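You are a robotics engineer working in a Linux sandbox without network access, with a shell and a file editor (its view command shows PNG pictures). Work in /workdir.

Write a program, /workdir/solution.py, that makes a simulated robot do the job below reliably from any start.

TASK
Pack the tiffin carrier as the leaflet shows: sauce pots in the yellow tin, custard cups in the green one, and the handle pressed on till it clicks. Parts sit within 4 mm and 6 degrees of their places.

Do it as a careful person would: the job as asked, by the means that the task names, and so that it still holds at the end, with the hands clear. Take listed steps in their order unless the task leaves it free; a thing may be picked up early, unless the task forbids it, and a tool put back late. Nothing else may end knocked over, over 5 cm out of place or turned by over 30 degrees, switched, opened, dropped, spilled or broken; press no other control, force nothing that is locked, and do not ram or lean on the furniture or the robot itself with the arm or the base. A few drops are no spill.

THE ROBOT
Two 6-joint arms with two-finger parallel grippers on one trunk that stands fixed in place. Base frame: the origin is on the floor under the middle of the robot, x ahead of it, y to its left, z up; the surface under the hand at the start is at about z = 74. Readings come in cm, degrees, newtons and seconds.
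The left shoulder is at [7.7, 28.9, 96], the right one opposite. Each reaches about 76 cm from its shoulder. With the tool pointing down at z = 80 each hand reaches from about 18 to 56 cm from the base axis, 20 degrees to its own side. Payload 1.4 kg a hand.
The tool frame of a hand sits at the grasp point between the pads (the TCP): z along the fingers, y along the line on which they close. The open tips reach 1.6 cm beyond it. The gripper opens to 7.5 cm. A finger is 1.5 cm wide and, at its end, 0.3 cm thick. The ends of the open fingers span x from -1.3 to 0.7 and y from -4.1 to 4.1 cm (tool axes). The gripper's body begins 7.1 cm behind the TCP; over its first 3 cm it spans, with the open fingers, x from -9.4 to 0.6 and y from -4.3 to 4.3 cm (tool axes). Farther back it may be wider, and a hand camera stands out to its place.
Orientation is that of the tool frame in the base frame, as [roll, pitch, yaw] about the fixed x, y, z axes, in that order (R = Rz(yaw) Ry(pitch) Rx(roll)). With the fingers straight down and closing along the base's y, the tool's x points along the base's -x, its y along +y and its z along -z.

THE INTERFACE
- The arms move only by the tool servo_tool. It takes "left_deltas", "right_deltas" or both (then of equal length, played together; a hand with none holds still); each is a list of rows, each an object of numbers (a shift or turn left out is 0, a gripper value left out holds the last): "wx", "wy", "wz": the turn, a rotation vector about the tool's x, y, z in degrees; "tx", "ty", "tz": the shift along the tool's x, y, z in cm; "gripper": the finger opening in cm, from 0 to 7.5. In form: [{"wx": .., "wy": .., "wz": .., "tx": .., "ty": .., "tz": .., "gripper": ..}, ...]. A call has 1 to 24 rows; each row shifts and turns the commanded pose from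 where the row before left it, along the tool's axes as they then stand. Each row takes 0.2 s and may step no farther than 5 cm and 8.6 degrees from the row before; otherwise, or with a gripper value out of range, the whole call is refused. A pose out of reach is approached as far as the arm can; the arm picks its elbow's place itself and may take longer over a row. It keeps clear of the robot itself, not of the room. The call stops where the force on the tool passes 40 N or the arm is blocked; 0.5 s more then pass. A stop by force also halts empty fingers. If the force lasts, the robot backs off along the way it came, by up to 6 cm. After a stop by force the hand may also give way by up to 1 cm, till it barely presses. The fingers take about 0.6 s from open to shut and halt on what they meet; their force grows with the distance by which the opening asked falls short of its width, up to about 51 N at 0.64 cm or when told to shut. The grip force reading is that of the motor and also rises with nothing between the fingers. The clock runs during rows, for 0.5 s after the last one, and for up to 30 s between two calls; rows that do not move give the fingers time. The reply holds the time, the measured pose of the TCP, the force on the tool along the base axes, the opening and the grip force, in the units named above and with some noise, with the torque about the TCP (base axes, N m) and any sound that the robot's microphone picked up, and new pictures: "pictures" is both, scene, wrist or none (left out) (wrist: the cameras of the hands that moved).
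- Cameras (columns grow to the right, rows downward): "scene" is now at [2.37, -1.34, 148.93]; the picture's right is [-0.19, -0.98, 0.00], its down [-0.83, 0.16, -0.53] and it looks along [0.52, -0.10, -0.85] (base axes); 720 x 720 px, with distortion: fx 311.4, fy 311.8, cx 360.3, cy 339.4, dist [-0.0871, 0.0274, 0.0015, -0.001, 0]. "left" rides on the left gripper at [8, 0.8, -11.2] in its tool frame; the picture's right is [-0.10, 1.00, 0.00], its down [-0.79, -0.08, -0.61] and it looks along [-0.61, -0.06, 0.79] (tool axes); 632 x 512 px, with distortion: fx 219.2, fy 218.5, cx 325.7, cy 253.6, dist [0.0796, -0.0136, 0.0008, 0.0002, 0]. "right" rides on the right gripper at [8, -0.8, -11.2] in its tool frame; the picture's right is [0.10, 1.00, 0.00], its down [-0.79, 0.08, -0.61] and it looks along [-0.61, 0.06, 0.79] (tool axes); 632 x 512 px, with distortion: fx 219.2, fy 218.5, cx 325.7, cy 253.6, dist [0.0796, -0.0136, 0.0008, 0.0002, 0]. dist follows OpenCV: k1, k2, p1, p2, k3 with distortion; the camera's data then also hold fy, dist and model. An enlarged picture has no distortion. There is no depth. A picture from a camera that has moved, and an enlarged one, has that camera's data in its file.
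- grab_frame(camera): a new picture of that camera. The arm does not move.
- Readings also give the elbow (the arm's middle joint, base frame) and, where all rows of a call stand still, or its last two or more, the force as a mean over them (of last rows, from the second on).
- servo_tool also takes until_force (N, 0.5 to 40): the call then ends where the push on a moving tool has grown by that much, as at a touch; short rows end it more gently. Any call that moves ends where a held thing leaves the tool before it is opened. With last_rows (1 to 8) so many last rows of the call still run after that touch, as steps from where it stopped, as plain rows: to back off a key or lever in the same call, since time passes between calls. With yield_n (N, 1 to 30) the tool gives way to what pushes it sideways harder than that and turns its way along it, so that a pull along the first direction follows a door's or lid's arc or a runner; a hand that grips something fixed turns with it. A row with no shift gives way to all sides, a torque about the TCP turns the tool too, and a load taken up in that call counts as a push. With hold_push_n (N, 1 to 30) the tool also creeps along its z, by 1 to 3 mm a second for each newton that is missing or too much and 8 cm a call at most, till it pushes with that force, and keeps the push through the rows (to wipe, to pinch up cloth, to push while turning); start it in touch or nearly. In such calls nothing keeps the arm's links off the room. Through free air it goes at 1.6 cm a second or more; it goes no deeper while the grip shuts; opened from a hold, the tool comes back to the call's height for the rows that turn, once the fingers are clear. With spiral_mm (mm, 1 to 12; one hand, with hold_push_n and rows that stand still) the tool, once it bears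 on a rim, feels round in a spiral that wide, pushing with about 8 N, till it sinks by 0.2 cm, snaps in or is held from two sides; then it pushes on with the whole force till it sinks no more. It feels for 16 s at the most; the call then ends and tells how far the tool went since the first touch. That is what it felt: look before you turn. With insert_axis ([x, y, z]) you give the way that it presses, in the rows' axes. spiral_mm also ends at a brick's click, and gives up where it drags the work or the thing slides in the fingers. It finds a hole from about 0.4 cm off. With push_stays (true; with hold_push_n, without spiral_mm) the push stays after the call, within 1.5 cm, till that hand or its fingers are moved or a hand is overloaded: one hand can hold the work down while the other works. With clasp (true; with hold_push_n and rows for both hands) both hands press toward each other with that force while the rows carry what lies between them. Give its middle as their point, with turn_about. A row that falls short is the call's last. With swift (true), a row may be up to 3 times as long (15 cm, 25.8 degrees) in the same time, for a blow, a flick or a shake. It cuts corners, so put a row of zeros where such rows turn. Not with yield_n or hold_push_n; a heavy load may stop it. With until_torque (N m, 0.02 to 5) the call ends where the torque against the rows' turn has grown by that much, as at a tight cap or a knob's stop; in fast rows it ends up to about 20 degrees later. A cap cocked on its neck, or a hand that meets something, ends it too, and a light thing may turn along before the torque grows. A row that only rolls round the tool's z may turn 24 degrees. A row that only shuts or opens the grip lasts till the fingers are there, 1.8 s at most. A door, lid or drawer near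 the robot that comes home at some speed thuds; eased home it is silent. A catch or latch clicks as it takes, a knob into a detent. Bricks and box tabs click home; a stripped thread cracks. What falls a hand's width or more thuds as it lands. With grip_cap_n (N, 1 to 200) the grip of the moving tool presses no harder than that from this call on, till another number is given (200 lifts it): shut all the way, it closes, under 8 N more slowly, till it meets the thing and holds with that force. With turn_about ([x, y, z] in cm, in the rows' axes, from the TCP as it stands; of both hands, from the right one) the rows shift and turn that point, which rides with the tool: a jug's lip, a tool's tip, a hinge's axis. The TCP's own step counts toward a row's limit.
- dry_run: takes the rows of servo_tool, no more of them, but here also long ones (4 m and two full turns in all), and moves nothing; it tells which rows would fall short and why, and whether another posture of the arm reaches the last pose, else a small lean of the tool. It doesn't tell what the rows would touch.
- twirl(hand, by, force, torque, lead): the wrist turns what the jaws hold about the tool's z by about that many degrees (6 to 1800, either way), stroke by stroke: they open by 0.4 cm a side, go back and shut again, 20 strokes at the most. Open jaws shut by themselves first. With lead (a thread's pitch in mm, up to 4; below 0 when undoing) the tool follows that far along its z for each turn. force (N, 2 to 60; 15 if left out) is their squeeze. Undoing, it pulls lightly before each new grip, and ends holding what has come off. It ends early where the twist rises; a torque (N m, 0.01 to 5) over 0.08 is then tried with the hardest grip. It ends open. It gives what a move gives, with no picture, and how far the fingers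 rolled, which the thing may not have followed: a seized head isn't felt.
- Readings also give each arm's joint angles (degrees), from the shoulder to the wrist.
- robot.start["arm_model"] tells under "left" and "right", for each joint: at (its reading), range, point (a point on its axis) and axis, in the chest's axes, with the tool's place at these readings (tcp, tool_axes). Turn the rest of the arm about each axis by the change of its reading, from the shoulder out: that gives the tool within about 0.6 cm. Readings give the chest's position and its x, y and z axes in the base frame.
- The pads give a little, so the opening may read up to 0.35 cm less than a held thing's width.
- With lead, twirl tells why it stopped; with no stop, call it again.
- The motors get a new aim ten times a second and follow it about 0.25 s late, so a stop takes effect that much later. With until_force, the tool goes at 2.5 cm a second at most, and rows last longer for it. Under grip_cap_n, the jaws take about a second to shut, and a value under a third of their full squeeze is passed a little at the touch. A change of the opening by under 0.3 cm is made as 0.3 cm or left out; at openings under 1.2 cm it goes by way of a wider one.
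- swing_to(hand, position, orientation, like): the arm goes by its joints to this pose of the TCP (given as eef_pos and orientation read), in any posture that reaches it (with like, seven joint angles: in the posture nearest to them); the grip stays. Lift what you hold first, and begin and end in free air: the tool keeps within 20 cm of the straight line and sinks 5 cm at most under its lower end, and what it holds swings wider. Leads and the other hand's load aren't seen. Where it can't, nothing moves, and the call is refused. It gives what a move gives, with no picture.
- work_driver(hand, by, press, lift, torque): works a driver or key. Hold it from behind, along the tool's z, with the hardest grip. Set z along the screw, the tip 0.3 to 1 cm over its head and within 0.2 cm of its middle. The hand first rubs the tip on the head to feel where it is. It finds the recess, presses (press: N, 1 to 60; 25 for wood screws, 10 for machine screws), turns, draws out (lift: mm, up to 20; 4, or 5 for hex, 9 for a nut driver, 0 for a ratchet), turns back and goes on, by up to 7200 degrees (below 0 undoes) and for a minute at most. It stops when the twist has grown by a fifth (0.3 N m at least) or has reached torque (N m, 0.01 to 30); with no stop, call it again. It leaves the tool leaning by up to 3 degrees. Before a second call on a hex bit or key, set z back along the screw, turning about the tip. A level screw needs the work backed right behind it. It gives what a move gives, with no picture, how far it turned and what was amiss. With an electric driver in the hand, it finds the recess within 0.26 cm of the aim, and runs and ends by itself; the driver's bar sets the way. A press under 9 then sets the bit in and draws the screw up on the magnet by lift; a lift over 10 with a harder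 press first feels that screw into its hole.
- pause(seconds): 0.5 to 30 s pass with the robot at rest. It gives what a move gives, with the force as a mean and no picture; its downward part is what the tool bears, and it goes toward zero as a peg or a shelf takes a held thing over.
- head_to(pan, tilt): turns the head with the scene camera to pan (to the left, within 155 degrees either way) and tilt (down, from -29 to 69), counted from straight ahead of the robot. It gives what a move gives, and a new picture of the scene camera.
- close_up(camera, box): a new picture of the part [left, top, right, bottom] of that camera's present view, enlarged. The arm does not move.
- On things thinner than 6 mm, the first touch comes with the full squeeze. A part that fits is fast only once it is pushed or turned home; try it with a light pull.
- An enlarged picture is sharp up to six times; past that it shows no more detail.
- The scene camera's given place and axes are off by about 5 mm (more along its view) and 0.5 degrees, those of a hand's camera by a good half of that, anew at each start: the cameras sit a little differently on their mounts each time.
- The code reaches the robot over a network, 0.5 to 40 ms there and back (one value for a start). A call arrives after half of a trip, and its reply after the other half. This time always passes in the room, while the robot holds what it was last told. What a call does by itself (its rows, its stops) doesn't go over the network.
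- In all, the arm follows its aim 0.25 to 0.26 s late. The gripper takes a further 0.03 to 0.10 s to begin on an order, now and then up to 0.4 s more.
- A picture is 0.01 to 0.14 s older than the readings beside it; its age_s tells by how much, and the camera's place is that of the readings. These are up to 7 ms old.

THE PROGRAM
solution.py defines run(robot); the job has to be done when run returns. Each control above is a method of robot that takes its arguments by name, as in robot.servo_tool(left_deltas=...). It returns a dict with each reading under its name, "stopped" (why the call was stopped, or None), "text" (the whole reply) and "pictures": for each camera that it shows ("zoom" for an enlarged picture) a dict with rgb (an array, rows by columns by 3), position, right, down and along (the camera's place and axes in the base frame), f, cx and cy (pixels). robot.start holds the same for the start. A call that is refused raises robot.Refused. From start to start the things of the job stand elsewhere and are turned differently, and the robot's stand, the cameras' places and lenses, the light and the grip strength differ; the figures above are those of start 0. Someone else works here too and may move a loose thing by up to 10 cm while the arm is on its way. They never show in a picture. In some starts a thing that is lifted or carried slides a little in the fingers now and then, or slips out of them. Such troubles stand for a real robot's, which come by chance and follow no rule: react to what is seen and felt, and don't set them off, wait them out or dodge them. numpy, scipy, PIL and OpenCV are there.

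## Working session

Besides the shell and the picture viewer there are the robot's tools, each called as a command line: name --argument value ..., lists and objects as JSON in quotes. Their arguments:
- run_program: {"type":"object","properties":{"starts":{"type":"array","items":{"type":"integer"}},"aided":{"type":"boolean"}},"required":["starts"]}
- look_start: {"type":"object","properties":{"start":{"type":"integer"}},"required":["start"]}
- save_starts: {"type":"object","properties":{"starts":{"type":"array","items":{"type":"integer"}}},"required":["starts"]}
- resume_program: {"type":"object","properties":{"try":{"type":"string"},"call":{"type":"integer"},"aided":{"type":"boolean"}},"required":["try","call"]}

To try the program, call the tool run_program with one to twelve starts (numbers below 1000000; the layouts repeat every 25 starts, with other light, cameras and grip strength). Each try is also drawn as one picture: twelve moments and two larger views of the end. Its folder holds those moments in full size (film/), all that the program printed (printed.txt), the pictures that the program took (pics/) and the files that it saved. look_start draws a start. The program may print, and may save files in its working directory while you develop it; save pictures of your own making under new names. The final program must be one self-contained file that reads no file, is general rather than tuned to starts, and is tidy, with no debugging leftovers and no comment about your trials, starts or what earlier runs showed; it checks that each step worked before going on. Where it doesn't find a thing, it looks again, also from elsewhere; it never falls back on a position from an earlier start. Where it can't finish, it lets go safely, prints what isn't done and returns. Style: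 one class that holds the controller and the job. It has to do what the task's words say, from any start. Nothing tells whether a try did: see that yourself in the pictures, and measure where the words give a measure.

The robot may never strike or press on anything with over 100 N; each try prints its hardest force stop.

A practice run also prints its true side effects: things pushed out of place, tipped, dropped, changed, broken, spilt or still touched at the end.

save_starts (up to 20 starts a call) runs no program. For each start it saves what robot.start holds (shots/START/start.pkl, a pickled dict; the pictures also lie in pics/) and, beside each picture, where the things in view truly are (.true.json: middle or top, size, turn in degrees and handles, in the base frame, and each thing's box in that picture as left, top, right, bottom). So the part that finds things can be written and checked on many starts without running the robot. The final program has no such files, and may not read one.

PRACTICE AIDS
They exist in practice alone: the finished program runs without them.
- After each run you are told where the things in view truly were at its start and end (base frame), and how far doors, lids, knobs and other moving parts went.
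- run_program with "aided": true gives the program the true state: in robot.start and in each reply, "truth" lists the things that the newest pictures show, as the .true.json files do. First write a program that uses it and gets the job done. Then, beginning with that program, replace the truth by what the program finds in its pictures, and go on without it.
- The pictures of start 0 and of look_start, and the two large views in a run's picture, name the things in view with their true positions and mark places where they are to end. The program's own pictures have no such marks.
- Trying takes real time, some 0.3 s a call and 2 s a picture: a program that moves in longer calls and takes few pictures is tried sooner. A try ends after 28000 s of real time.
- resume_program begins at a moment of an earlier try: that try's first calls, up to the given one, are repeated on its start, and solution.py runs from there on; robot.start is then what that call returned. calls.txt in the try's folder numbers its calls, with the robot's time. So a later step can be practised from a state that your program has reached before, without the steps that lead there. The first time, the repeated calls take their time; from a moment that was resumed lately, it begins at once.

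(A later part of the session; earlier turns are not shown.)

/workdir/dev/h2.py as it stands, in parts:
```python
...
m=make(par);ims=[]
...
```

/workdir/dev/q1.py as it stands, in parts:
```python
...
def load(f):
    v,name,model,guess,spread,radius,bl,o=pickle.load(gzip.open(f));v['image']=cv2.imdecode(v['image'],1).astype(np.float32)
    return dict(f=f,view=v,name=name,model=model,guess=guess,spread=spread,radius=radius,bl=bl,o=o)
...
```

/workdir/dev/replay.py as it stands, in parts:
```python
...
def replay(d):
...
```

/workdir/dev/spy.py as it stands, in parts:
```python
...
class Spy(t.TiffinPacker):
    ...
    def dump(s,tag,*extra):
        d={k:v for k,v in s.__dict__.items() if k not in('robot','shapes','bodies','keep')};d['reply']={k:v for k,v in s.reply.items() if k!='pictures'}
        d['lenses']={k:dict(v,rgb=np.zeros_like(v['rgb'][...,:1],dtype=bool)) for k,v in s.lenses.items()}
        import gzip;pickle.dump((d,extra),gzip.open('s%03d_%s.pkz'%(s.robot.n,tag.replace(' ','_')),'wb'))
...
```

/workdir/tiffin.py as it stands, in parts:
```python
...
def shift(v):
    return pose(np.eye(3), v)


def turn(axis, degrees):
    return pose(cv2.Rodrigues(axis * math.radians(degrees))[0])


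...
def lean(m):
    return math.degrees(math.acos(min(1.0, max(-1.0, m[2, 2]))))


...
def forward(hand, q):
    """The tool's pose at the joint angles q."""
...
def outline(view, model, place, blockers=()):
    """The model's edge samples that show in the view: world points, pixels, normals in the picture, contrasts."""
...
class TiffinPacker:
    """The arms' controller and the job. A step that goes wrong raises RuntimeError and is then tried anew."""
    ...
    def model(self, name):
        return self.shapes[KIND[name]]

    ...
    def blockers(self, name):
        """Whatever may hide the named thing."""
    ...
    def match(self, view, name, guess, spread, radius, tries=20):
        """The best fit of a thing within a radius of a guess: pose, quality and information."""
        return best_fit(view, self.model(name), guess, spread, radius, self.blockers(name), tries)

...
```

```bash
cd /workdir; sed -n 1,90p src/4_motion.py; cat dev/spy.py; cat dev/wrapper.py; cat build.sh sm ctx
```

```text
def body_of(pieces):
    """A hand, with what it holds, as convex pieces for measuring gaps and for hiding things."""
    corners = np.vstack(pieces)
    centre = (corners.min(0) + corners.max(0)) / 2
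    return {"solids": [solid(piece) for piece in pieces], "bowls": (), "corners": corners, "centre": centre,
            "size": norm(corners - centre, axis=1).max(), "low": corners.min(0) - 3, "high": corners.max(0) + 3}


def gap(body, tool, cloud):
    """The gap between a body at a tool pose and a cloud of points, up to 3."""
    points, least = tool[:3, :3].T @ cloud.T - (tool[:3, 3] @ tool[:3, :3])[:, None], 3.0
    points = points[:, ((points > body["low"][:, None]) & (points < body["high"][:, None])).all(0)]
    for planes in body["solids"] if points.size else ():
        least = min(least, (planes[:, :3] @ points + planes[:, 3:]).max(0).min())
    return least


class TiffinPacker:
    """The arms' controller and the job. A step that goes wrong raises RuntimeError and is then tried anew."""

    def __init__(self, robot):
        self.robot = robot
        self.reply = robot.start
        self.lenses = dict(robot.start["pictures"])
        self.shapes = {"frame": frame_shape(), "rice tin": tin_shape(False), "tin": tin_shape(True),
                       "pot": pot_shape(), "cup": cup_shape(), "lid": lid_shape(), "handle": handle_shape(),
                       "board": board_shape(), "covered tin": tin_shape(False, True),
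                       "link": body_of([drum(4.3, -3, FOREARM + 3)])}
        self.bodies = {}
        self.arms = {}
        for hand in SIDE:
            read = self.read_joints(hand)
            self.arms[hand] = {
                "aim": read, "way": np.ones(6), "friction": np.ones(6), "opening": 7.5,
                "mount": inv(forward(hand, read)) @ picture_pose(self.lenses[hand]),
                "error": np.zeros(9), "covariance": np.diag([2.0] * 3 + [3.0] * 3 + [0.7] * 3) ** 2, "seen at": None}
        self.levelling = np.eye(4)
        self.table = 74.0
        self.edges = {"near": -math.inf, "right": -math.inf, "left": math.inf}
        self.backdrop = np.zeros((0, 3))
        self.places = {}
        self.packed = {}
        self.held = None
        self.attempts = []
        self.daring = 0.0
        self.sounds = ""

    # ------------------------------------------------------------ moving the arms

    def read_joints(self, hand):
        rotation = Rotation.from_euler("xyz", self.reply[hand + "_orientation"], degrees=True).as_matrix()
        q = backward(hand, pose(rotation, self.reply[hand + "_eef_pos"]))
        return np.delete(self.reply[hand + "_joint angles"], 2) if q is None else q

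    def tool(self, hand, q=None):
        """Where the tool truly is at these joint readings, or at the present ones."""
        error = self.arms[hand]["error"]
        return shift(error[6:]) @ forward(hand, (self.read_joints(hand) if q is None else q) + error[:6])

    def joints(self, hand, tool):
        """The joint readings that put the tool truly at a pose; None where the arm cannot."""
        error = self.arms[hand]["error"]
        q = backward(hand, shift(-error[6:]) @ tool)
        if q is None:
            return None
        q -= error[:6]
        return q if ((q > JOINT_MIN) & (q < JOINT_MAX)).all() else None

    def jacobian(self, hand, point, q=None):
        """How a point of the tool shifts, and how the tool turns, for a degree of each joint."""
        q = self.read_joints(hand) if q is None else q
        return np.column_stack([change(self.tool(hand, q), self.tool(hand, q + step), point) for step in np.eye(6)])

    def servo(self, hand, rows, **options):
        self.reply = self.robot.servo_tool(**{hand + "_deltas": rows}, **options)
        self.sounds += self.reply.get("heard", "")
        trouble = self.reply["stopped"] or self.reply.get(hand + " hand out of reach, approached as far as the arm can")
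        if trouble:
            self.arms[hand]["aim"] = self.read_joints(hand)
            if "left the tool" in trouble:
                self.held = None
            raise RuntimeError(f"the {hand} arm was stopped: {trouble}")

    def aim(self, hand, aims, **options):
        """Sends the arm's aim through these joint angles, in rows of an allowed length."""
        arm, todo, rows = self.arms[hand], [*aims, aims[-1]], []
        last = arm["aim"]
        while todo:
            step = change(np.eye(4), inv(forward(hand, last)) @ forward(hand, todo[0]))
            if norm(step[:3]) > 4.5 or norm(step[3:]) > 8:
"""Debug wrapper: logs what the packer does, compares with the truth, keeps overlays."""
from dbg import *
import traceback, os
class Rob:
    def __init__(s,robot): s.robot=robot;s.start=robot.start;s.Refused=robot.Refused;s.truth=robot.start.get('truth',[]);s.n=0
    def __getattr__(s,k):
        f=getattr(s.robot,k)
        def g(**kw):
            r=f(**kw);s.n+=1
            if r.get('truth'): s.truth=r['truth']
            for l in r['text'].split('\n'):
                if any(w in l.lower() for w in('sound','click','thud','hear','out of reach')): LOG('   TEXT',l[:200])
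            return r
        return g
F=[None]
def LOG(*a):
    if F[0] is None: F[0]=open('log.txt','w')
    print(*a,file=F[0],flush=True)
def rel(name,truth):
    f=[x for x in truth if x['name']=='carrier frame']
    if not f: return ''
    F=np.linalg.inv(t.shift([*f[0]['centre'][:2],74])@t.turn(t.Z,f[0]['yaw']))
    return [(t.apply(F,np.array(x['centre'])).round(2).tolist(),x['tilt']) for x in truth if x['name']==TRUE.get(name,name) and np.linalg.norm(t.apply(F,np.array(x['centre']))[:2])<8]
class Spy(t.TiffinPacker):
    def __init__(s,robot):
        super().__init__(Rob(robot));s.k=0;s.keep=[]
    def L(s,*a): LOG('%3d %5.0fs'%(s.robot.n,s.reply['clock']),*a)
    def match(s,view,name,guess,spread,radius,tries=20):
        o=super().match(view,name,guess,spread,radius,tries)
        if getattr(s,'quiet',None) is not None: s.quiet.append((t.lean(o[0]),float(o[1])));return o
        if tries<20 and view['image'].shape[1]>900: return o
        s.note(view,name,guess,o)
        if o[1]<.55:
            import gzip;lite=lambda m:{k:v for k,v in m.items() if k in('solids','bowls','centre','size')}
            pickle.dump((dict(image=cv2.imencode('.png',view['image'].round().astype(np.uint8))[1],**{k:view[k] for k in('camera','f','cx','cy')}),name,s.model(name),guess,spread,radius,[(lite(m),p) for m,p in s.blockers(name)],o),gzip.open('m%03d.pkz'%s.k,'wb',1))
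        return o
    def note(s,view,name,guess,o):
        s.k+=1;cam='scene' if view['camera'][2,3]>140 else 'hand'
        s.L('  fit#%d %s %s q%.2f d'%(s.k,cam,name,o[1]),t.change(guess,o[0],s.model(name)['centre']).round(2),versus(s,name,o[0],s.robot.truth)[len(name):] if cam=='scene' else '')
        bl=s.blockers(name)
        cv2.imwrite('f%03d.jpg'%s.k,overlay(view,[(s.model(name),o[0],bl,(255,0,255))])[...,::-1])
        if name.split()[-1] in getattr(s,'KEEP',()): pickle.dump((dict(image=cv2.imencode('.png',view['image'].round().astype(np.uint8))[1],**{k:view[k] for k in('camera','f','cx','cy')}),name,guess,o,[(None,p) for m,p in bl],s.robot.truth),open('f%03d.pkl'%s.k,'wb'))
    def refit_frame(s,view):
        b=s.places['frame'];o=super().refit_frame(view)
        if s.held and s.places['frame'] is not b: s.L('  FRAME MOVED',t.change(b,s.places['frame']).round(2))
        return o
    def wiggle(s,goal):
        n=s.robot.n;super().wiggle(goal);s.L('WIGGLE',s.held['name'],s.robot.n-n-1)
    def misses(s,slot):
        o=super().misses(slot);s.L('  MISS',o[0].round(2),o[1].round(2),'z %.1f'%slot[2,3]);return o
    def find_small(s,view,top,name):
        s.quiet=[];super().find_small(view,top,name);qs,s.quiet=s.quiet,None
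        if name in s.places:
            w=s.places[name];s.k+=1;c=t.apply(w,s.model(name)['centre']);g=min([x for x in s.robot.truth if x['name']==TRUE[name]],key=lambda x:np.linalg.norm(c-x['centre']),default=None)
            s.L('SMALL#%d'%s.k,name,c.round(1),'lean %.0f'%t.lean(w),'best q by stance',[max([round(q,2) for l,q in qs if a<=l<b],default=0) for a,b in((0,40),(40,140),(140,181))],'true',g and (g['centre'],g['tilt']))
            u,v=t.pixels(view,t.apply(t.inv(view['camera']),c[None]))[0].astype(int);im=overlay(view,[(s.model(name),w,s.blockers(name),(255,0,255))],4)
            cv2.imwrite('f%03d.jpg'%s.k,im[max(4*v-180,0):4*v+180,max(4*u-180,0):4*u+180,::-1])
    def attempt(s,step):
        def logged():
            try: step()
            except Exception as e:
                s.L('TROUBLE',e);s.dump('trouble')
                if type(e) is not RuntimeError: LOG(traceback.format_exc())
                raise
        import io,contextlib
        with contextlib.redirect_stdout(io.StringIO()): return super().attempt(logged)
    def follow(s,hand,path,**o):
        a=s.arms[hand];b=(a['aim'].copy(),a['way'].copy(),s.read_joints(hand))
        try: super().follow(hand,path,**o)
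        finally: s.keep.append((s.robot.n,hand,s.held and s.held['name'],len(path),b,np.array(path),(a['aim'].copy(),a['way'].copy(),s.read_joints(hand))))
    def learn(s,hand,*a):
        super().learn(hand,*a);s.L('     err',hand[0],s.arms[hand]['error'].round(1))
    def settle(s,hand,end,tol,*a):
        n=s.robot.n;b=t.change(s.tool(hand),end);super().settle(hand,end,tol,*a);s.L('  settle',s.robot.n-n,'from',b.round(2),'to',t.change(s.tool(hand),end).round(2),'fr',s.arms[hand]['friction'].round(1))
    def go_straight(s,hand,end,step=1.0,**o):
        super().go_straight(hand,end,step,**o)
        if step!=1.5: s.L('  straight rest',t.change(s.tool(hand),end).round(2),'open',s.reply[hand+'_opening'],'grip',s.reply[hand+'_finger_force'])
    def travel(s,hand,end,*a):
        t0=time.time();super().travel(hand,end,*a);s.L('  travel',hand,end[:3,3].round(1),'rest',t.change(s.tool(hand),end).round(1),'q',s.read_joints(hand).round(0))
    def dump(s,tag,*extra):
        d={k:v for k,v in s.__dict__.items() if k not in('robot','shapes','bodies','keep')};d['reply']={k:v for k,v in s.reply.items() if k!='pictures'}
        d['lenses']={k:dict(v,rgb=np.zeros_like(v['rgb'][...,:1],dtype=bool)) for k,v in s.lenses.items()}
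        import gzip;pickle.dump((d,extra),gzip.open('s%03d_%s.pkz'%(s.robot.n,tag.replace(' ','_')),'wb'))
    def plan(s,name,goals):
        s.dump(name,name,goals);t0=time.process_time();o=super().plan(name,goals);tool=o[2]['place']@o[1]['tool']
        s.L('PLAN',name,o[0],'grasp',o[1]['tool'][:3,3].round(1),'lean %.0f'%(180-t.lean(tool)),'direct' if o[3] is goals else 'relay',o[3][0][:3,3].round(1),'yaw %.0f'%t.yaw(o[3][0]),'cost %.1f %.1fs'%(o[2]['cost'],time.process_time()-t0));return o
    def survey(s):
        super().survey();s.L('SURVEY missing',s.missing(),'table %.2f'%s.table,'; '.join(versus(s,n,w,s.robot.truth) for n,w in s.standing() if n in('frame','handle')))
    def find_in_frame(s,view,name):
        o=super().find_in_frame(view,name);s.lean=None if o is None else t.lean(s.packed[name]);return o
    def verify(s,view,name):
        super().verify(view,name)
        s.L('PACKED' if name in s.packed else 'NOT PACKED',name,t.change(np.eye(4),s.packed[name] if name in s.packed else t.inv(s.places['frame'])@s.places.get(name,s.places['frame']))[:3].round(2),'lean %.1f'%s.lean,'true',rel(name,s.robot.truth))
    def aim(s,hand,aims,**o):
        super().aim(hand,aims,**o)
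        if getattr(s,'pressing',0): s.L('  push',s.tool(hand)[:3,3].round(2),'lead',(s.arms[hand]['aim']-s.read_joints(hand)).round(1),'F',s.reply[hand+'_contact_force'],s.reply[hand+'_wrist_torque'])
    def press(s):
        s.dump('press');s.L('PRESS');s.pressing=1
        try: super().press()
        finally: s.pressing=0
    def search(s,name): s.L('SEARCH',name);s.dump('search');super().search(name)
def run(robot,cls=Spy):
    p=cls(robot)
    try: p.run()
    except Exception: LOG(traceback.format_exc());print(traceback.format_exc()[-300:])
    pickle.dump(p.keep,open('moves.pkl','wb'));print('packed',len(p.packed))
import sys; sys.path.insert(0,'/workdir/dev')
from spy import *
#!/bin/sh
cd /workdir; cat src/[0-9]*.py > tiffin.py
#!/bin/sh
# sm RUNNUMBER : summary of troubles
for d in runs/$1_start*; do echo "== $d $(grep -c ' PLAN' $d/log.txt) plans $(tail -1 $d/log.txt | cut -c1-11) $(tail -2 $d/printed.txt | head -1)"; grep "NOT PACKED\|TROUBLE\|heard\|SEARCH\|Trace\|Error" $d/log.txt | cut -c1-150 | head -${2:-14}; done
#!/bin/sh
# ctx RUNDIR FROM TO : log lines between two call numbers
awk -v a=$2 -v b=$3 '($1+0>=a && $1+0<=b) || (/TEXT/ && p) {print; p=1; next} {p=0}' runs/$1/log.txt | grep -v "err [rl]" | sed 's/  */ /g; s/\[ /[/g; s/ fr \[.*//' | cut -c1-140
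```

```bash
cd /workdir; ls runs/051_start218 | head -40; sed -n 1,40p runs/051_start218/calls.txt | cut -c1-160; ./ctx 051_start218 0 60 | head -70; cat dev/replay.py; ls runs/051_start218/pics | head -40
```

```text
calls.txt
f001.jpg
f002.jpg
f003.jpg
f004.jpg
f005.jpg
f006.jpg
f007.jpg
f008.jpg
f009.jpg
f010.jpg
f011.jpg
f012.jpg
f013.jpg
f014.jpg
f015.jpg
f016.jpg
f017.jpg
f018.jpg
f019.jpg
f020.jpg
f021.jpg
f022.jpg
f023.jpg
f024.jpg
f025.jpg
f026.jpg
f027.jpg
f028.jpg
f029.jpg
f030.jpg
f031.jpg
f032.jpg
f033.jpg
f034.jpg
f035.jpg
f036.jpg
f037.jpg
f038.jpg
f039.jpg
1 1.1 s head_to
2 5.5 s servo_tool
3 8.4 s servo_tool
4 8.4 s close_up
5 8.4 s close_up
6 10.5 s close_up
7 10.6 s close_up
8 10.7 s close_up
9 10.8 s close_up
10 11.7 s close_up
11 12.2 s close_up
12 12.2 s close_up
13 12.3 s close_up
14 12.3 s close_up
15 12.4 s close_up
16 12.4 s close_up
17 14.6 s close_up
18 14.7 s close_up
19 14.8 s close_up
20 14.9 s close_up
21 15.9 s close_up
22 16.5 s close_up
23 16.5 s close_up
24 16.6 s close_up
25 17.0 s close_up
26 19.1 s servo_tool
27 19.1 s close_up
28 24.5 s servo_tool
29 25.6 s servo_tool
30 25.6 s close_up
31 26.8 s servo_tool
32 31.2 s servo_tool
33 31.2 s close_up
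34 32.3 s servo_tool
35 32.4 s close_up
36 33.5 s servo_tool
37 33.5 s close_up
38 34.5 s servo_tool
39 35.4 s servo_tool
40 37.1 s servo_tool
 6 8s SMALL#1 first pot [42.2 32. 75.4] lean 0 best q by stance [0.85, 0, 0] true ([42.3, 32.5, 75.4], 0)
 7 8s SMALL#2 second pot [52.8 39.4 75.4] lean 1 best q by stance [0.85, 0, 0] true ([53.0, 39.9, 75.4], 0)
 8 8s SMALL#3 first cup [34.9 -36.5 75.3] lean 0 best q by stance [0.82, 0, 0] true ([34.9, -36.2, 75.3], 0)
 9 8s SMALL#4 second cup [37.6 -56.1 75.3] lean 0 best q by stance [0.84, 0, 0] true ([37.6, -55.8, 75.3], 0)
 10 8s fit#5 scene handle q0.84 d [-0.04 -0.04 -0.04 1.88 -0.08 1.46] [-0. -0.4 -0.1] 0
 10 8s fit#6 scene handle q0.56 d [0.22 -0.25 -0. 3.02 1.25 1.62] [0.3 -0.6 -0. ] 0
 10 8s fit#7 scene handle q0.53 d [-0.12 0.08 -0.03 -1.25 -2.09 0.14] [-0.1 -0.3 -0.1] -1
 10 8s SURVEY missing [] table 74.00 frame [0. -0.4 0. ] -0; handle [-0. -0.4 -0. ] 0
 11 8s fit#8 scene frame q0.82 d [0.05 -0.01 -0.18 -0.06 -0.02 0.1 ] [0.1 -0.4 -0.1] 0
 12 8s fit#9 scene blue tin q0.94 d [0.12 -0.02 -0.2 -0.15 -0.03 -0.1 ] [0. -0.4 0.1] 0
 13 8s fit#10 scene yellow tin q0.96 d [0.17 0.04 -0.22 -0.11 -0.05 0.01] [0.1 -0.4 0. ] -0
 14 8s fit#11 scene green tin q0.94 d [0.05 -0.06 -0.15 -0.07 -0.05 -0.01] [0.1 -0.4 0.1] 0
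 17 8s SMALL#12 first pot [42.3 32.3 75.2] lean 0 best q by stance [0.87, 0, 0] true ([42.3, 32.5, 75.4], 0)
 18 8s SMALL#13 second pot [52.9 39.7 75.2] lean 0 best q by stance [0.88, 0, 0] true ([53.0, 39.9, 75.4], 0)
 19 8s SMALL#14 first cup [34.9 -36.5 75.1] lean 0 best q by stance [0.81, 0, 0] true ([34.9, -36.2, 75.3], 0)
 20 8s SMALL#15 second cup [37.6 -56.1 75.1] lean 0 best q by stance [0.81, 0, 0] true ([37.6, -55.8, 75.3], 0)
 21 8s fit#16 scene handle q0.59 d [-0.1 0.02 -0.07 0.79 0.98 0.22] [-0.6 0.2 -0.4] -1
 21 8s fit#17 scene handle q0.55 d [0.03 -0.09 -0.01 0.78 0.06 -0.12] [-0.5 0.1 -0.3] -2
 21 8s fit#18 scene handle q0.68 d [-0.32 0.64 -0.1 3.19 -4.55 5.03] [-0.8 0.8 -0.4] 4
 21 8s SURVEY missing [] table 73.77 frame [0.1 -0.3 -0.2] 0; handle [-1.8 1.7 1. ] 4
 24 8s fit#19 scene handle q0.62 d [0.08 0.11 -0.04 2.51 -1.62 2.81] [-1.7 1.8 1. ] 7
 24 8s fit#20 scene handle q0.58 d [0.29 -0.35 -0.05 1.08 -1.34 1.38] [-1.5 1.3 1. ] 5
 24 8s fit#21 scene handle q0.49 d [-0.31 0.14 -0.05 0.16 -2.41 1.07] [-2.1 1.8 1. ] 5
 24 8s SURVEY missing [] table 73.77 frame [0.1 -0.3 -0.2] 0; handle [-1.9 1.9 1.2] 7
 25 8s fit#22 scene frame q0.84 d [-0.04 -0.03 0. 0.05 0. 0.05] [0. -0.3 -0.2] 0
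 25 8s PLAN blue tin left grasp [0.1 -5.4 5.3] lean 40 direct [38.9 -1.4 74.6] yaw 147 cost 1.1 0.6s
 29 26s travel left [53.6 17.1 87.7] rest [0.7 0.5 0.3 1.4 -1.3 0.7] q [15. 30. 94. 21. 88. 0.]
 30 26s fit#23 hand yellow tin q0.87 d [0.21 -0.16 0.66 -1.04 -1.01 0.85] 
 32 31s travel left [52.6 -2.3 82.5] rest [-0.5 0.1 -0.6 -0.3 1.1 0.1] q [29. 54. 64. 31. 62. -40.]
 33 31s fit#24 hand blue tin q0.86 d [-0.22 -0.26 0.14 -0.48 0.12 -0.3 ] 
 34 32s settle 1 from [-0.7 -0.13 -2.43 -0.7 1.22 -0.17] to [0. -0.09 0.07 -0.08 -0.18 0.01]
 35 32s fit#25 hand blue tin q0.88 d [-0.02 0.02 0.01 -0.03 0.02 0.08] 
 36 34s straight rest [-0.06 0.04 -0.26 0.29 0.39 -0.15] open 2.11 grip 0.0
 37 34s fit#26 hand blue tin q0.91 d [-0.07 -0. -0.03 0.03 -0.05 0.13] 
 39 35s settle 2 from [-0.11 0.01 -0.7 0.32 0.42 -0.13] to [0.03 -0.09 0.18 0.02 -0.04 0.21]
 41 39s straight rest [1.11 -0.65 2.01 -1.7 -3.23 -0.08] open 0.41 grip 58.7
 42 39s fit#27 hand blue tin q0.89 d [-0.08 0.16 0.16 0.02 0.07 1.79] 
 44 46s travel left [36.1 -5.9 97.1] rest [0.4 0.3 -1.1 2. -0.5 -0.3] q [55. 17. 90. 34. 106. 24.]
 45 46s fit#28 scene frame q0.78 d [0.01 0.01 -0. 0.03 -0.02 0.04] [0. -0.3 -0.2] 0
 47 46s fit#29 hand frame q0.84 d [0.35 0.21 0.46 -0.2 -0.38 0.56] 
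 47 46s fit#30 scene blue tin q0.98 d [-0.05 0.03 0.05 -0.02 -0.04 -0.06] [-0. -0.2 0. ] -0
 47 46s MISS [0.72 0.53 -0.55] [0.74 0.57 -0.6 ] z 18.4
 48 48s settle 1 from [0.72 0.47 -0.77 1.86 -0.91 0.23] to [-0.06 0.01 0.1 0. -0.1 0.1 ]
 49 48s fit#31 scene frame q0.80 d [-0.01 -0.01 -0. 0.03 -0.01 -0.02] [0. -0.3 -0.2] 0
 51 48s fit#32 hand frame q0.79 d [0.14 0.07 -0.02 0.04 -0.24 0.42] 
 51 48s fit#33 scene blue tin q0.87 d [-0.1 -0.1 -0.03 -0.22 -0.03 0.02] [-0. -0.3 -0. ] -0
 51 48s MISS [0.12 0.12 0.04] [0.15 0.18 0.08] z 18.4
 52 48s fit#34 scene frame q0.87 d [-0.01 -0.01 -0. 0.03 -0.01 -0.02] [0. -0.3 -0.2] 0
 54 48s fit#35 hand frame q0.87 d [-0.07 0.02 0.11 -0.05 0.07 0.07] 
 54 48s fit#36 scene blue tin q0.73 d [-0.01 -0.01 -0.02 -0.17 -0.04 -0.02] [0. -0.3 0. ] -0
 54 48s MISS [0.11 0.13 -3.44] [0.14 0.19 -3.4 ] z 14.9
 59 53s settle 5 from [0.15 0.15 -3.41 -0.15 -0.1 0.3 ] to [-0.04 -0.05 0.07 -0.06 0.29 0.05]
 60 53s fit#37 scene frame q0.78 d [0.01 0.01 -0. -0. 0. -0.41] [0. -0.3 -0.2] -0
"""Rebuilds the planner's first state of an unaided run from its pictures."""
from dbg import *
import glob,gzip
from scipy.spatial.transform import Rotation
def replay(d):
    zs=sorted(glob.glob(d+'/pics/*_zoom.png'))
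    class R:
        Refused=KeyError
        start=pickle.load(open('/workdir/shots/4/start.pkl','rb'))
        def close_up(s,camera,box): return {'pictures':{'zoom':loadpic(zs.pop(0))}}
    p=t.TiffinPacker(R());p.reply=dict(p.reply)
    for h in t.SIDE:
        T=t.forward(h,t.PARKED);p.reply[h+'_eef_pos']=T[:3,3];p.reply[h+'_orientation']=Rotation.from_matrix(T[:3,:3]).as_euler('xyz',degrees=True);p.arms[h]['aim']=t.PARKED.copy()
    p.lenses['scene']=loadpic(d+'/pics/001_scene.png')
    p.survey();p.level();p.places,p.backdrop={},np.zeros((0,3));p.survey()
    return p
def keep(p,k):
    pickle.dump({n:getattr(p,n) for n in('places','backdrop','edges','table')},open('/workdir/lay/%02d.pkl'%k,'wb'))
    print(k,p.missing(),'table %.2f'%p.table,{a:round(float(b)) for a,b in p.edges.items()},'leaflet',p.backdrop[:,:2].min(0).round(),p.backdrop[:,1].max().round(),flush=True)
if __name__=='__main__':
    for d in sys.argv[1:]:
        ss=sorted(glob.glob(d+'/s0*.pkz'))
        keep(state(ss[0])[0] if ss else replay(d),int(d.split('start')[1])%25)
000_left.json
000_left.png
000_right.json
000_right.png
000_scene.json
000_scene.png
001_scene.json
001_scene.png
005_zoom.json
005_zoom.png
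006_zoom.json
006_zoom.png
007_zoom.json
007_zoom.png
008_zoom.json
008_zoom.png
009_zoom.json
009_zoom.png
010_zoom.json
010_zoom.png
011_zoom.json
011_zoom.png
012_zoom.json
012_zoom.png
013_zoom.json
013_zoom.png
014_zoom.json
014_zoom.png
015_zoom.json
015_zoom.png
016_zoom.json
016_zoom.png
017_zoom.json
017_zoom.png
018_zoom.json
018_zoom.png
020_zoom.json
020_zoom.png
021_zoom.json
021_zoom.png
```

```bash
cd /workdir; python3 -c "
import cv2,numpy as np
ims=[cv2.resize(cv2.imread('runs/051_start218/f%03d.jpg'%k),(600,600)) for k in (5,16,18,19)]
cv2.imwrite('/tmp/m.png',np.vstack([np.hstack(ims[:2]),np.hstack(ims[2:])]))"; cat dev/h1.py dev/h2.py; ls shots | wc -l
```

```text
from bundle import *
from tiffin import *
def make(p):
    along = shift(Z * p['gz']) @ turn(Y, 90)
    edges = [flanks([-3.75, 0, p['gz']], [3.75, 0, p['gz']], p['gr'], 14)]
    L,w,u,o=p['L'],p['w'],p['u'],p['o']
    pieces = [lattice((-L, L), (-w, w), (u, o)), apply(along, drum(p['gr'] - 0.03, -p['gl'], p['gl']))]
    cloud = [lattice((-7.7,7.7),(-.7,.7),(0,5.8))]
    for s in (-1, 1):
        edges += [line([-L, s * w, z], [L, s * w, z], 14) for z in (u, o)]
        edges += [line([s * L, -w, z], [s * L, w, z], 3) for z in (u, o)]
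        end = moved_edges(along, ring(p['ge'], s * p['gl'], 10))
        wx,b,gz=p['wx'],p['b'],p['gz']
        wire = np.array([[wx, 0, o+.1]]+[[wx-b+b*math.cos(a),0,gz-b+b*math.sin(a)] for a in np.radians([0,30,60,90])]+[[4.1, 0, gz]]) * [s, 1, 1]
        edges += [flanks(a, b, p['wr'], count, contrast=0) for a, b, count in zip(wire, wire[1:], (8, 2, 2, 2, 2))]
        edges += [end, ring(p['sr2'], p['sz'], 20, s * p['sx']), flanks([s * p['sx'], 0, 0.15], [s * p['sx'], 0, 1.3], p['sr'], 5)]
        pieces.append(drum(p['sr']-.03, p['sz']+.02, u, s * p['sx']))
    return shape(edges, pieces, cloud)
par=dict(L=7.7,w=.72,u=1.39,o=1.67,gz=4.8,gr=1.0,gl=4.05,ge=.79,wx=5.72,b=1.15,wr=.2,sr=.64,sr2=.64,sz=-.03,sx=6.8)
fo=finger_outline
obs=[]
for k in (1,2,3,4,7,9,11,13,14,15,16,19,24,29,34):
    o=loadfit('runs/020_start4/f%03d.pkl'%k)
    if o['view']['camera'][2,3]<140:
        o['blockers']=[(body_of(hand_pieces(h,2.0 if k in(4,7,9,11,16,19,24,29) else 3.2)),p) for h,p in zip(SIDE,o['bl'][:2])]
    obs.append(o)
par=bundle(make,par,[k for k in par if k not in('sx','o')],obs,reaches=(12,9,9,7,7,5,4,3,3))
m=make(par);ims=[]
for o in obs:
    pl,q,_=fit(o['view'],m,o['place'],[1,1,1,5,5,5],o.get('blockers',[]),(5,3,3));print(o['f'][-8:],'%.2f %.2f'%(o['q'],q),change(o['guess'],pl,m['centre']).round(2))
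    ims.append(overlay(o['view'],[(m,pl,o.get('blockers',[]),(255,0,255))],1.0))
for i,im in enumerate(ims): cv2.imwrite('/tmp/h%02d.png'%i,im[...,::-1])
from bundle import *
from tiffin import *
def make(p):
    edges=[ring(5.4,p['fz'],50,contrast=-1,side=1)];pieces=[drum(5.38,0,.55)]
    for s in (-1,1):
        tab = np.array([[5.6, -1.07, 0.42], [7.87, -1.07, 0.42], [7.87, 1.07, 0.42], [5.6, 1.07, 0.42]]) * [s, s, 1]
        edges += [polyline(tab, (6, 6, 6), contrast=-1),flanks([s * ROD_X, 0, 1], [s * ROD_X, 0, 16], 0.28, 30),ring(p['tr'], p['top'], 8, s * ROD_X, side=-1)]
        pieces += [drum(0.25, 0, 17.4, s * ROD_X)]
    for k in range(3):
        z=p['z0']+k*p['pitch']
        edges+=[ring(p['r1'],z+p['b1'],50,contrast=1,side=1),ring(p['r2'],z+p['b2'],50,contrast=-1,side=1),flanks([0,0,z+.8],[0,0,z+4.4],p['r3'],8)]
        pieces.append(drum(5.42,z+.5,z+5))
        for s in (-1,1):
            edges += [ring(1.1, z+4.22, 24, s * ROD_X), ring(0.43, z+4.22, 16, s * ROD_X, contrast=1),ring(1.1, z+3.24, 12, s * ROD_X, side=1)]
            pieces.append(drum(1.1, z+3.24, z+4.22, s * ROD_X))
    edges+=[ring(p['lr'],p['lz'],50,contrast=-1,side=-1),ring(p['kr'],p['kz'],24,contrast=1,side=-1),ring(p['kb'],p['kbz'],24,contrast=1,side=1),flanks([0,0,15.7],[0,0,16.9],p['kf'],6)]
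    pieces+=[drum(.9,15,17.1),drum(5.3,14.5,14.9)]
    return shape(edges,pieces,[lattice((-7.8,7.8),(-5.5,5.5),(0,17.7))])
par=dict(fz=.55,top=17.45,tr=.2,z0=.75,pitch=4.5,r1=5.52,b1=4.8,r2=5.5,b2=5.0,r3=5.5,lr=5.5,lz=15.05,kr=1.07,kz=17.1,kb=1.0,kbz=15.5,kf=1.04)
obs=[]
for d,ks in (('020',(6,21,26,31,33)),('022',(7,11,15,17))):
  for k in ks:
    o=loadfit('runs/%s_start4/f%03d.pkl'%(d,k));bl=o['bl']
    o['blockers']=[(body_of(hand_pieces(h,2.0)),p) for h,p in zip(SIDE,bl[:2])]+[(handle_shape(),bl[-1])]
    obs.append(o)
par=bundle(make,par,[k for k in par if k not in('fz','tr')],obs,reaches=(12,9,9,7,7,5,4,3,3))
m=make(par);ims=[]
for i,o in enumerate(obs):
    pl,q,_=fit(o['view'],m,o['place'],[1,1,1,5,5,5],o.get('blockers',[]),(5,3,3));print(o['f'][-8:],'%.2f %.2f'%(o['q'],q),change(o['guess'],pl,m['centre']).round(2))
    cv2.imwrite('/tmp/h%02d.png'%i,overlay(o['view'],[(m,pl,o.get('blockers',[]),(255,0,255))],1.5)[...,::-1])
13
```

View /tmp/m.png

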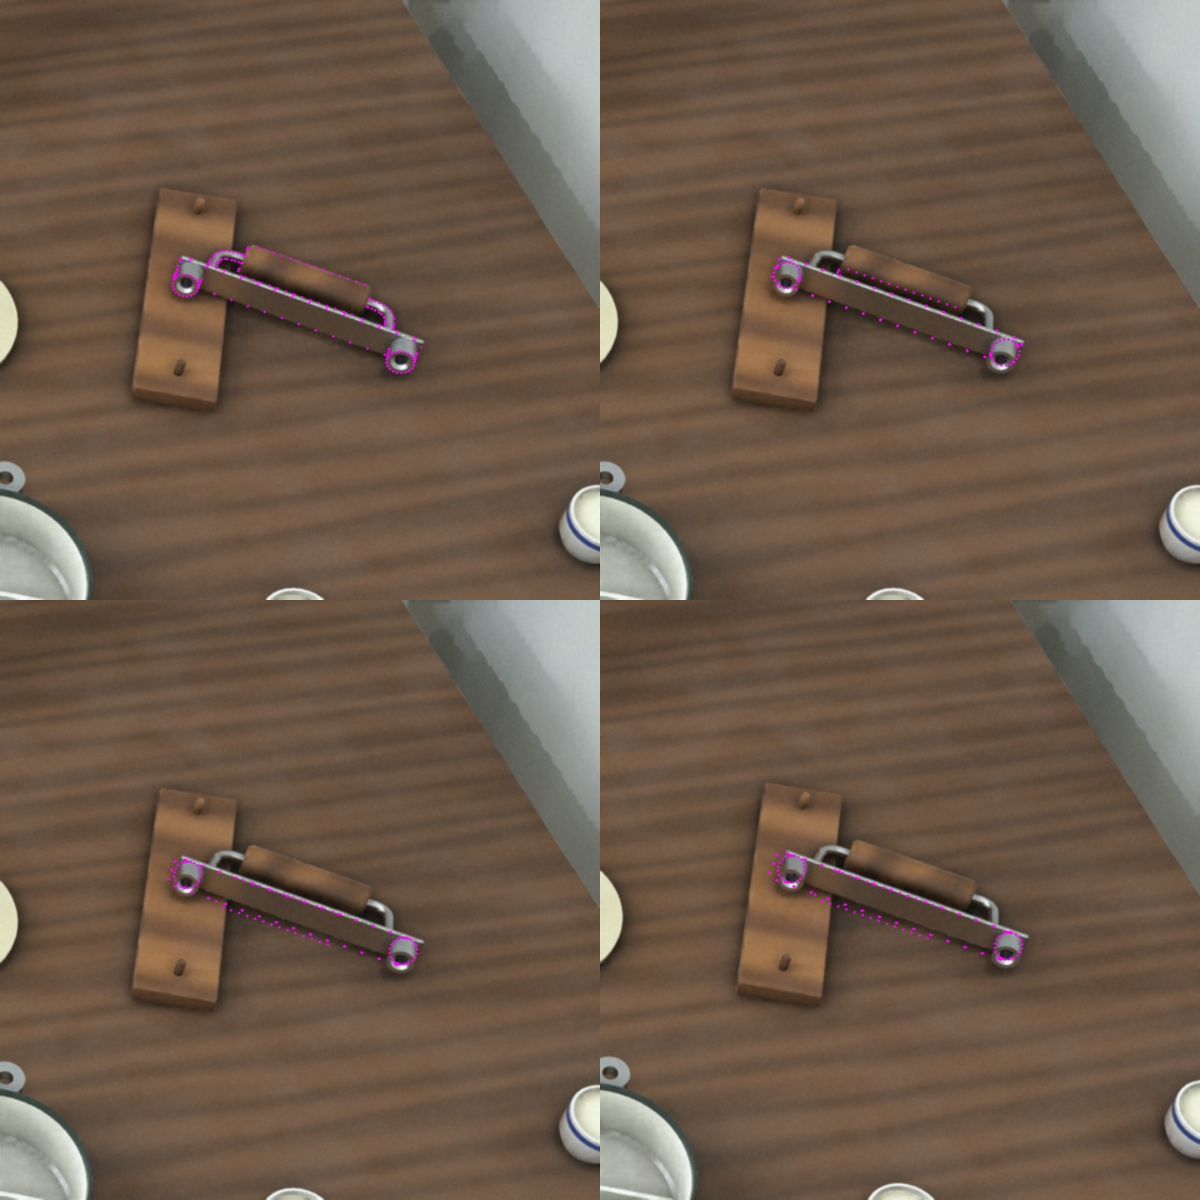

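```bash
cd /workdir; nproc; ls runs | sed 's/_start.*//' | sort | uniq -c | tail -22 | tr '\n' ';'; ls runs/047_start200 | head -20; cat > dev/hset.py <<'E'
"""Collects the handle's close-ups and table views of earlier runs."""
from dbg import *
import replay,gzip,os
from multiprocessing import Pool
def one(d):
    rec=[]
    class P(t.TiffinPacker):
        def view(s,*a):
            s.last=super().view(*a);return s.last
        def lying_fit(s,camera,guess):
            o=super().lying_fit(camera,guess)
            v=s.last
            rec.append(dict(view=dict(image=v['image'].round().astype(np.uint8),name='scene',**{k:v[k] for k in('camera','f','cx','cy')}),guess=guess,out=o,places={k:w for k,w in s.places.items() if k!='handle'},table=s.table))
            return o
    old=t.TiffinPacker;t.TiffinPacker=P
    try: replay.replay(d)
    except Exception as e: print(d,repr(e))
    t.TiffinPacker=old
    pickle.dump(rec,open('/tmp/hset/'+d.split('/')[-1]+'.pkl','wb'))
    return d[-14:]+' '+' | '.join('q%.2f lean %.0f (guess %.0f) %s'%(r['out'][1],t.lean(r['out'][0]),t.lean(r['guess']),r['out'][0][:3,3].round(1)) for r in rec)
if __name__=='__main__':
    os.makedirs('/tmp/hset',exist_ok=True)
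    with Pool(2) as P:
        for s in P.imap(one,sys.argv[1:]): print(s,flush=True)
E
cd dev; time python3 hset.py ../runs/04[6-9]_start* ../runs/05[01]_start*
```

```text
2
      6 029;      1 030;      1 031;      1 032;      1 033;      1 034;      6 035;      1 036;      6 038;      1 039;      1 040;     10 041;      8 042;      8 043;      6 044;      4 045;      6 046;     12 047;     12 048;      1 049;      1 050;      8 051;calls.txt
film
film.png
pics
printed.txt
solution.py
ns/046_start19 q0.62 lean 88 (guess 87) [ 34.9 -32.8  75.4] | q0.64 lean 88 (guess 88) [ 35.7 -33.5  75.3]
ns/046_start20 q0.79 lean 89 (guess 90) [ 56.3 -43.2  76.1] | q0.73 lean 89 (guess 89) [ 56.8 -42.9  75.7]
ns/046_start21 q0.74 lean 90 (guess 92) [41.1 -9.7 75.1] | q0.73 lean 89 (guess 90) [ 41.3 -10.7  74.7]
ns/046_start22 q0.78 lean 103 (guess 100) [ 54.1 -39.   76.2] | q0.81 lean 103 (guess 99) [ 53.4 -39.   76.4]
ns/046_start23 q0.80 lean 104 (guess 97) [ 59.9 -46.6  76.4] | q0.78 lean 104 (guess 100) [ 60.4 -46.6  77.1]
ns/046_start24 q0.77 lean 99 (guess 97) [ 62.5 -43.2  76.2] | q0.77 lean 98 (guess 97) [ 62.  -43.7  75.9]
s/047_start200 q0.76 lean 87 (guess 86) [ 36.5 -41.5  75.3] | q0.75 lean 88 (guess 87) [ 36.6 -42.6  75. ]
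s/047_start202 q0.71 lean 91 (guess 90) [ 53.3 -51.4  75.4] | q0.71 lean 91 (guess 91) [ 53.1 -51.9  75.8]
s/047_start203 q0.75 lean 88 (guess 87) [ 44.6 -62.   74.8] | q0.75 lean 88 (guess 87) [ 44.5 -62.1  74.7]
s/047_start206 q0.71 lean 89 (guess 89) [ 43.8 -63.6  75.6] | q0.69 lean 89 (guess 89) [ 43.6 -63.7  75.3]
s/047_start207 q0.76 lean 99 (guess 95) [ 64.9 -45.6  76.3] | q0.77 lean 99 (guess 95) [ 65.6 -45.6  76. ]
s/047_start209 q0.78 lean 91 (guess 90) [ 65.3 -39.9  75.2] | q0.80 lean 92 (guess 91) [ 66.1 -40.4  75.6]
s/047_start211 q0.79 lean 88 (guess 87) [56.1 -0.4 75.7] | q0.81 lean 88 (guess 88) [56.  -0.1 75.2]
s/047_start212 q0.76 lean 87 (guess 86) [ 63.8 -44.3  75.6] | q0.76 lean 86 (guess 86) [ 64.5 -44.3  74.8]
s/047_start215 q0.79 lean 89 (guess 88) [ 59.9 -45.1  74.9] | q0.77 lean 89 (guess 88) [ 60.4 -44.7  74.5]
s/047_start218 q0.82 lean 102 (guess 100) [ 54.8 -44.2  76.2] | q0.81 lean 102 (guess 100) [ 54.8 -44.1  76. ]
s/047_start221 q0.68 lean 88 (guess 94) [40.2 -9.9 75. ] | q0.70 lean 88 (guess 91) [ 40.9 -10.6  74.6]
s/047_start224 q0.76 lean 98 (guess 96) [ 62.8 -43.8  75.8] | q0.77 lean 98 (guess 96) [ 62.2 -43.3  76.2]
/048_start5001 q0.78 lean 85 (guess 85) [ 51.7 -46.6  75.6] | q0.76 lean 84 (guess 84) [ 51.3 -46.4  75.7]
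/048_start5004 q0.73 lean 81 (guess 88) [ 63.1 -36.   75.3] | q0.76 lean 81 (guess 89) [ 62.7 -36.   75.4]
/048_start5005 q0.79 lean 88 (guess 88) [ 53.4 -51.2  75.8] | q0.79 lean 88 (guess 88) [ 53.3 -51.6  75.7]
/048_start5008 q0.74 lean 89 (guess 90) [ 61.8 -35.8  76. ] | q0.75 lean 88 (guess 89) [ 61.2 -35.5  75.6]
/048_start5010 q0.73 lean 85 (guess 84) [ 54.7 -21.   75.5] | q0.73 lean 85 (guess 83) [ 55.  -21.1  74.9]
/048_start5013 q0.74 lean 88 (guess 87) [ 40.7 -38.8  74.8] | q0.77 lean 88 (guess 87) [ 41.1 -39.1  74.5]
/048_start5014 q0.61 lean 88 (guess 88) [ 36.2 -55.2  75.4] | q0.76 lean 87 (guess 86) [ 36.8 -57.4  74. ]
/048_start5016 q0.77 lean 89 (guess 88) [ 56.1 -45.6  75.2] | q0.79 lean 89 (guess 88) [ 56.1 -45.7  75.5]
/048_start5017 q0.76 lean 109 (guess 120) [ 64.6 -52.8  77. ] | q0.80 lean 110 (guess 106) [ 65.8 -53.3  76.4]
/048_start5018 q0.85 lean 101 (guess 99) [ 55.7 -44.9  76.4] | q0.84 lean 102 (guess 101) [ 55.1 -44.   76.3]
/048_start5019 q0.65 lean 90 (guess 89) [ 36.9 -33.5  75. ] | q0.66 lean 90 (guess 90) [ 36.8 -33.5  75.1]
/048_start5023 q0.75 lean 105 (guess 101) [ 60.9 -46.3  76.6] | q0.74 lean 105 (guess 100) [ 60.7 -46.   76.2]
s/049_start215 
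s/050_start215 
s/051_start100 q0.77 lean 88 (guess 89) [ 36.  -43.8  75.3] | q0.77 lean 88 (guess 88) [ 35.5 -43.6  75.3]
s/051_start111 q0.78 lean 87 (guess 88) [56.2 -0.3 75. ] | q0.78 lean 87 (guess 88) [56.3 -0.5 74.8]
s/051_start209 q0.76 lean 91 (guess 90) [ 64.9 -39.6  75.6] | q0.78 lean 92 (guess 91) [ 66.1 -40.4  75.6]
s/051_start215 q0.78 lean 89 (guess 89) [ 59.9 -45.1  75. ] | q0.77 lean 89 (guess 88) [ 60.1 -44.5  75. ]
s/051_start218 q0.84 lean 102 (guess 101) [ 54.8 -44.2  76.2] | q0.68 lean 138 (guess 128) [ 53.5 -43.   78.7]
/051_start5013 q0.74 lean 88 (guess 87) [ 40.7 -38.8  74.8] | q0.76 lean 88 (guess 87) [ 41.1 -39.1  74.5]
ns/051_start57 q0.74 lean 99 (guess 96) [ 65.9 -46.6  76. ] | q0.74 lean 99 (guess 96) [ 65.1 -46.2  76.4]
ns/051_start76 q0.67 lean 85 (guess 85) [ 51.5 -47.8  75.4] | q0.72 lean 84 (guess 84) [ 51.4 -47.7  75.5]
../runs/049_start215 FileNotFoundError(2, 'No such file or directory')
../runs/050_start215 FileNotFoundError(2, 'No such file or directory')
real	3m10.939s
user	5m58.106s
sys	0m3.668s
```

```bash
cd /workdir/dev; cat > h3.py <<'E'
"""For each recorded close-up of the handle: the fits from many rolls about its bar."""
from dbg import *
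import glob
from multiprocessing import Pool
from scipy.spatial.transform import Rotation
def mk(r):
    class R: start=pickle.load(open('/workdir/shots/4/start.pkl','rb'))
    p=t.TiffinPacker(R);p.reply=dict(p.reply)
    for h in t.SIDE:
        T=t.forward(h,t.PARKED);p.reply[h+'_eef_pos']=T[:3,3];p.reply[h+'_orientation']=Rotation.from_matrix(T[:3,:3]).as_euler('xyz',degrees=True)
    p.places=dict(r['places']);p.table=r['table'];v=dict(r['view']);v['image']=v['image'].astype(np.float32)
    return p,v
def roll(g,a): return g@t.shift(t.BAR_Z*t.Z)@t.turn(t.X,a)@t.shift(-t.BAR_Z*t.Z)
def one(f):
    rs=pickle.load(open(f,'rb'))
    if not rs: return ''
    r=rs[-1];p,v=mk(r);m=p.model('handle');bl=p.blockers('handle');out=[];t0=time.process_time()
    for a in (0,-15,15,-30,30,-50,50,-75,75,-110,110,-145,145,180):
        pl,q,_=p.match(v,'handle',roll(r['guess'],a),[1,1,0.3,5,5,8],1.0,4)
        n=len(t.outline(v,m,pl,bl)[0]);out.append((q,n,np.degrees(np.arccos(np.clip(pl[:3,2]@r['out'][0][:3,2],-1,1))),t.lean(pl)))
    good=max((o for o in out if o[2]<8),default=(0,0,0,0));bad=max((o for o in out if o[2]>=12),default=(0,0,0,0));bad2=max((o for o in out if o[2]>=12),key=lambda o:o[0]*o[1])
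    return f[-18:-4]+' ref q%.2f n%d lean %.0f | other q%.2f n%d d%.0f lean %.0f | most met q%.2f n%d d%.0f lean %.0f | %.1fs'%(good[0],good[1],good[3],*bad,*bad2,time.process_time()-t0)
if __name__=='__main__':
    with Pool(2) as P:
        for s in P.imap(one,sorted(glob.glob('/tmp/hset/*.pkl'))): print(s,flush=True)
E
time python3 h3.py
```

```text
et/046_start19 ref q0.64 n193 lean 88 | other q0.54 n161 d53 lean 35 | most met q0.43 n228 d30 lean 118 | 0.9s
et/046_start20 ref q0.78 n191 lean 88 | other q0.49 n148 d68 lean 21 | most met q0.41 n225 d25 lean 114 | 0.8s
et/046_start21 ref q0.73 n196 lean 89 | other q0.50 n205 d14 lean 103 | most met q0.50 n205 d14 lean 103 | 1.0s
et/046_start22 ref q0.81 n204 lean 103 | other q0.60 n192 d16 lean 87 | most met q0.60 n192 d16 lean 87 | 0.6s
et/046_start23 ref q0.78 n201 lean 105 | other q0.53 n201 d15 lean 89 | most met q0.53 n201 d15 lean 89 | 0.8s
et/046_start24 ref q0.76 n196 lean 98 | other q0.58 n151 d54 lean 153 | most met q0.58 n151 d54 lean 153 | 0.7s
t/047_start200 ref q0.74 n192 lean 89 | other q0.49 n151 d107 lean 165 | most met q0.43 n204 d21 lean 110 | 0.9s
t/047_start202 ref q0.71 n189 lean 91 | other q0.44 n187 d15 lean 76 | most met q0.41 n210 d22 lean 114 | 0.7s
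t/047_start203 ref q0.74 n199 lean 88 | other q0.62 n123 d53 lean 141 | most met q0.42 n225 d28 lean 59 | 1.0s
t/047_start206 ref q0.72 n187 lean 89 | other q0.51 n160 d42 lean 48 | most met q0.51 n160 d42 lean 48 | 1.2s
t/047_start207 ref q0.77 n190 lean 99 | other q0.47 n154 d108 lean 152 | most met q0.46 n186 d21 lean 78 | 0.7s
t/047_start209 ref q0.79 n189 lean 92 | other q0.53 n160 d49 lean 43 | most met q0.42 n226 d34 lean 125 | 0.8s
t/047_start211 ref q0.81 n225 lean 88 | other q0.50 n145 d83 lean 5 | most met q0.41 n214 d179 lean 93 | 0.9s
t/047_start212 ref q0.74 n188 lean 87 | other q0.61 n155 d46 lean 41 | most met q0.61 n155 d46 lean 41 | 0.8s
t/047_start215 ref q0.77 n189 lean 89 | other q0.61 n141 d47 lean 42 | most met q0.44 n203 d75 lean 164 | 0.8s
t/047_start218 ref q0.81 n195 lean 102 | other q0.60 n185 d112 lean 10 | most met q0.60 n185 d112 lean 10 | 0.7s
t/047_start221 ref q0.71 n196 lean 88 | other q0.53 n193 d16 lean 73 | most met q0.53 n193 d16 lean 73 | 1.0s
t/047_start224 ref q0.77 n196 lean 98 | other q0.58 n151 d55 lean 153 | most met q0.58 n151 d55 lean 153 | 0.6s
/048_start5001 ref q0.76 n189 lean 84 | other q0.53 n162 d47 lean 37 | most met q0.43 n212 d46 lean 130 | 0.7s
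/048_start5004 ref q0.76 n191 lean 81 | other q0.46 n151 d114 lean 165 | most met q0.43 n225 d21 lean 102 | 0.8s
/048_start5005 ref q0.79 n190 lean 88 | other q0.51 n154 d49 lean 39 | most met q0.47 n192 d13 lean 101 | 0.8s
/048_start5008 ref q0.75 n187 lean 88 | other q0.46 n192 d15 lean 102 | most met q0.46 n192 d15 lean 102 | 0.8s
/048_start5010 ref q0.73 n202 lean 85 | other q0.64 n124 d52 lean 137 | most met q0.40 n228 d29 lean 56 | 0.7s
/048_start5013 ref q0.77 n201 lean 88 | other q0.69 n129 d47 lean 134 | most met q0.59 n191 d71 lean 17 | 0.7s
/048_start5014 ref q0.74 n200 lean 87 | other q0.47 n154 d111 lean 24 | most met q0.44 n204 d16 lean 72 | 1.0s
/048_start5016 ref q0.77 n191 lean 88 | other q0.48 n151 d114 lean 157 | most met q0.45 n205 d29 lean 117 | 0.6s
/048_start5017 ref q0.79 n193 lean 110 | other q0.54 n151 d108 lean 142 | most met q0.47 n188 d21 lean 89 | 0.6s
/048_start5018 ref q0.84 n195 lean 102 | other q0.58 n182 d112 lean 10 | most met q0.58 n182 d112 lean 10 | 0.6s
/048_start5019 ref q0.63 n193 lean 89 | other q0.50 n156 d59 lean 32 | most met q0.45 n190 d13 lean 77 | 0.9s
/048_start5023 ref q0.73 n201 lean 104 | other q0.50 n223 d13 lean 92 | most met q0.50 n223 d13 lean 92 | 0.7s


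t/051_start100 ref q0.78 n192 lean 88 | other q0.47 n151 d108 lean 164 | most met q0.43 n203 d23 lean 111 | 0.8s
t/051_start111 ref q0.79 n225 lean 87 | other q0.53 n146 d83 lean 5 | most met q0.47 n190 d33 lean 54 | 0.7s
t/051_start209 ref q0.78 n189 lean 91 | other q0.48 n160 d53 lean 39 | most met q0.40 n226 d34 lean 126 | 0.6s
t/051_start215 ref q0.78 n189 lean 89 | other q0.60 n138 d47 lean 42 | most met q0.58 n175 d15 lean 74 | 0.6s
t/051_start218 ref q0.00 n0 lean 0 | other q0.79 n195 d37 lean 102 | most met q0.79 n195 d37 lean 102 | 0.5s
/051_start5013 ref q0.77 n201 lean 88 | other q0.72 n129 d47 lean 134 | most met q0.60 n190 d71 lean 16 | 0.5s
et/051_start57 ref q0.73 n190 lean 99 | other q0.47 n159 d109 lean 152 | most met q0.43 n203 d24 lean 123 | 0.6s
et/051_start76 ref q0.71 n189 lean 84 | other q0.42 n163 d38 lean 47 | most met q0.40 n214 d46 lean 130 | 0.7s
real	0m15.683s
user	0m30.140s
sys	0m0.481s
```

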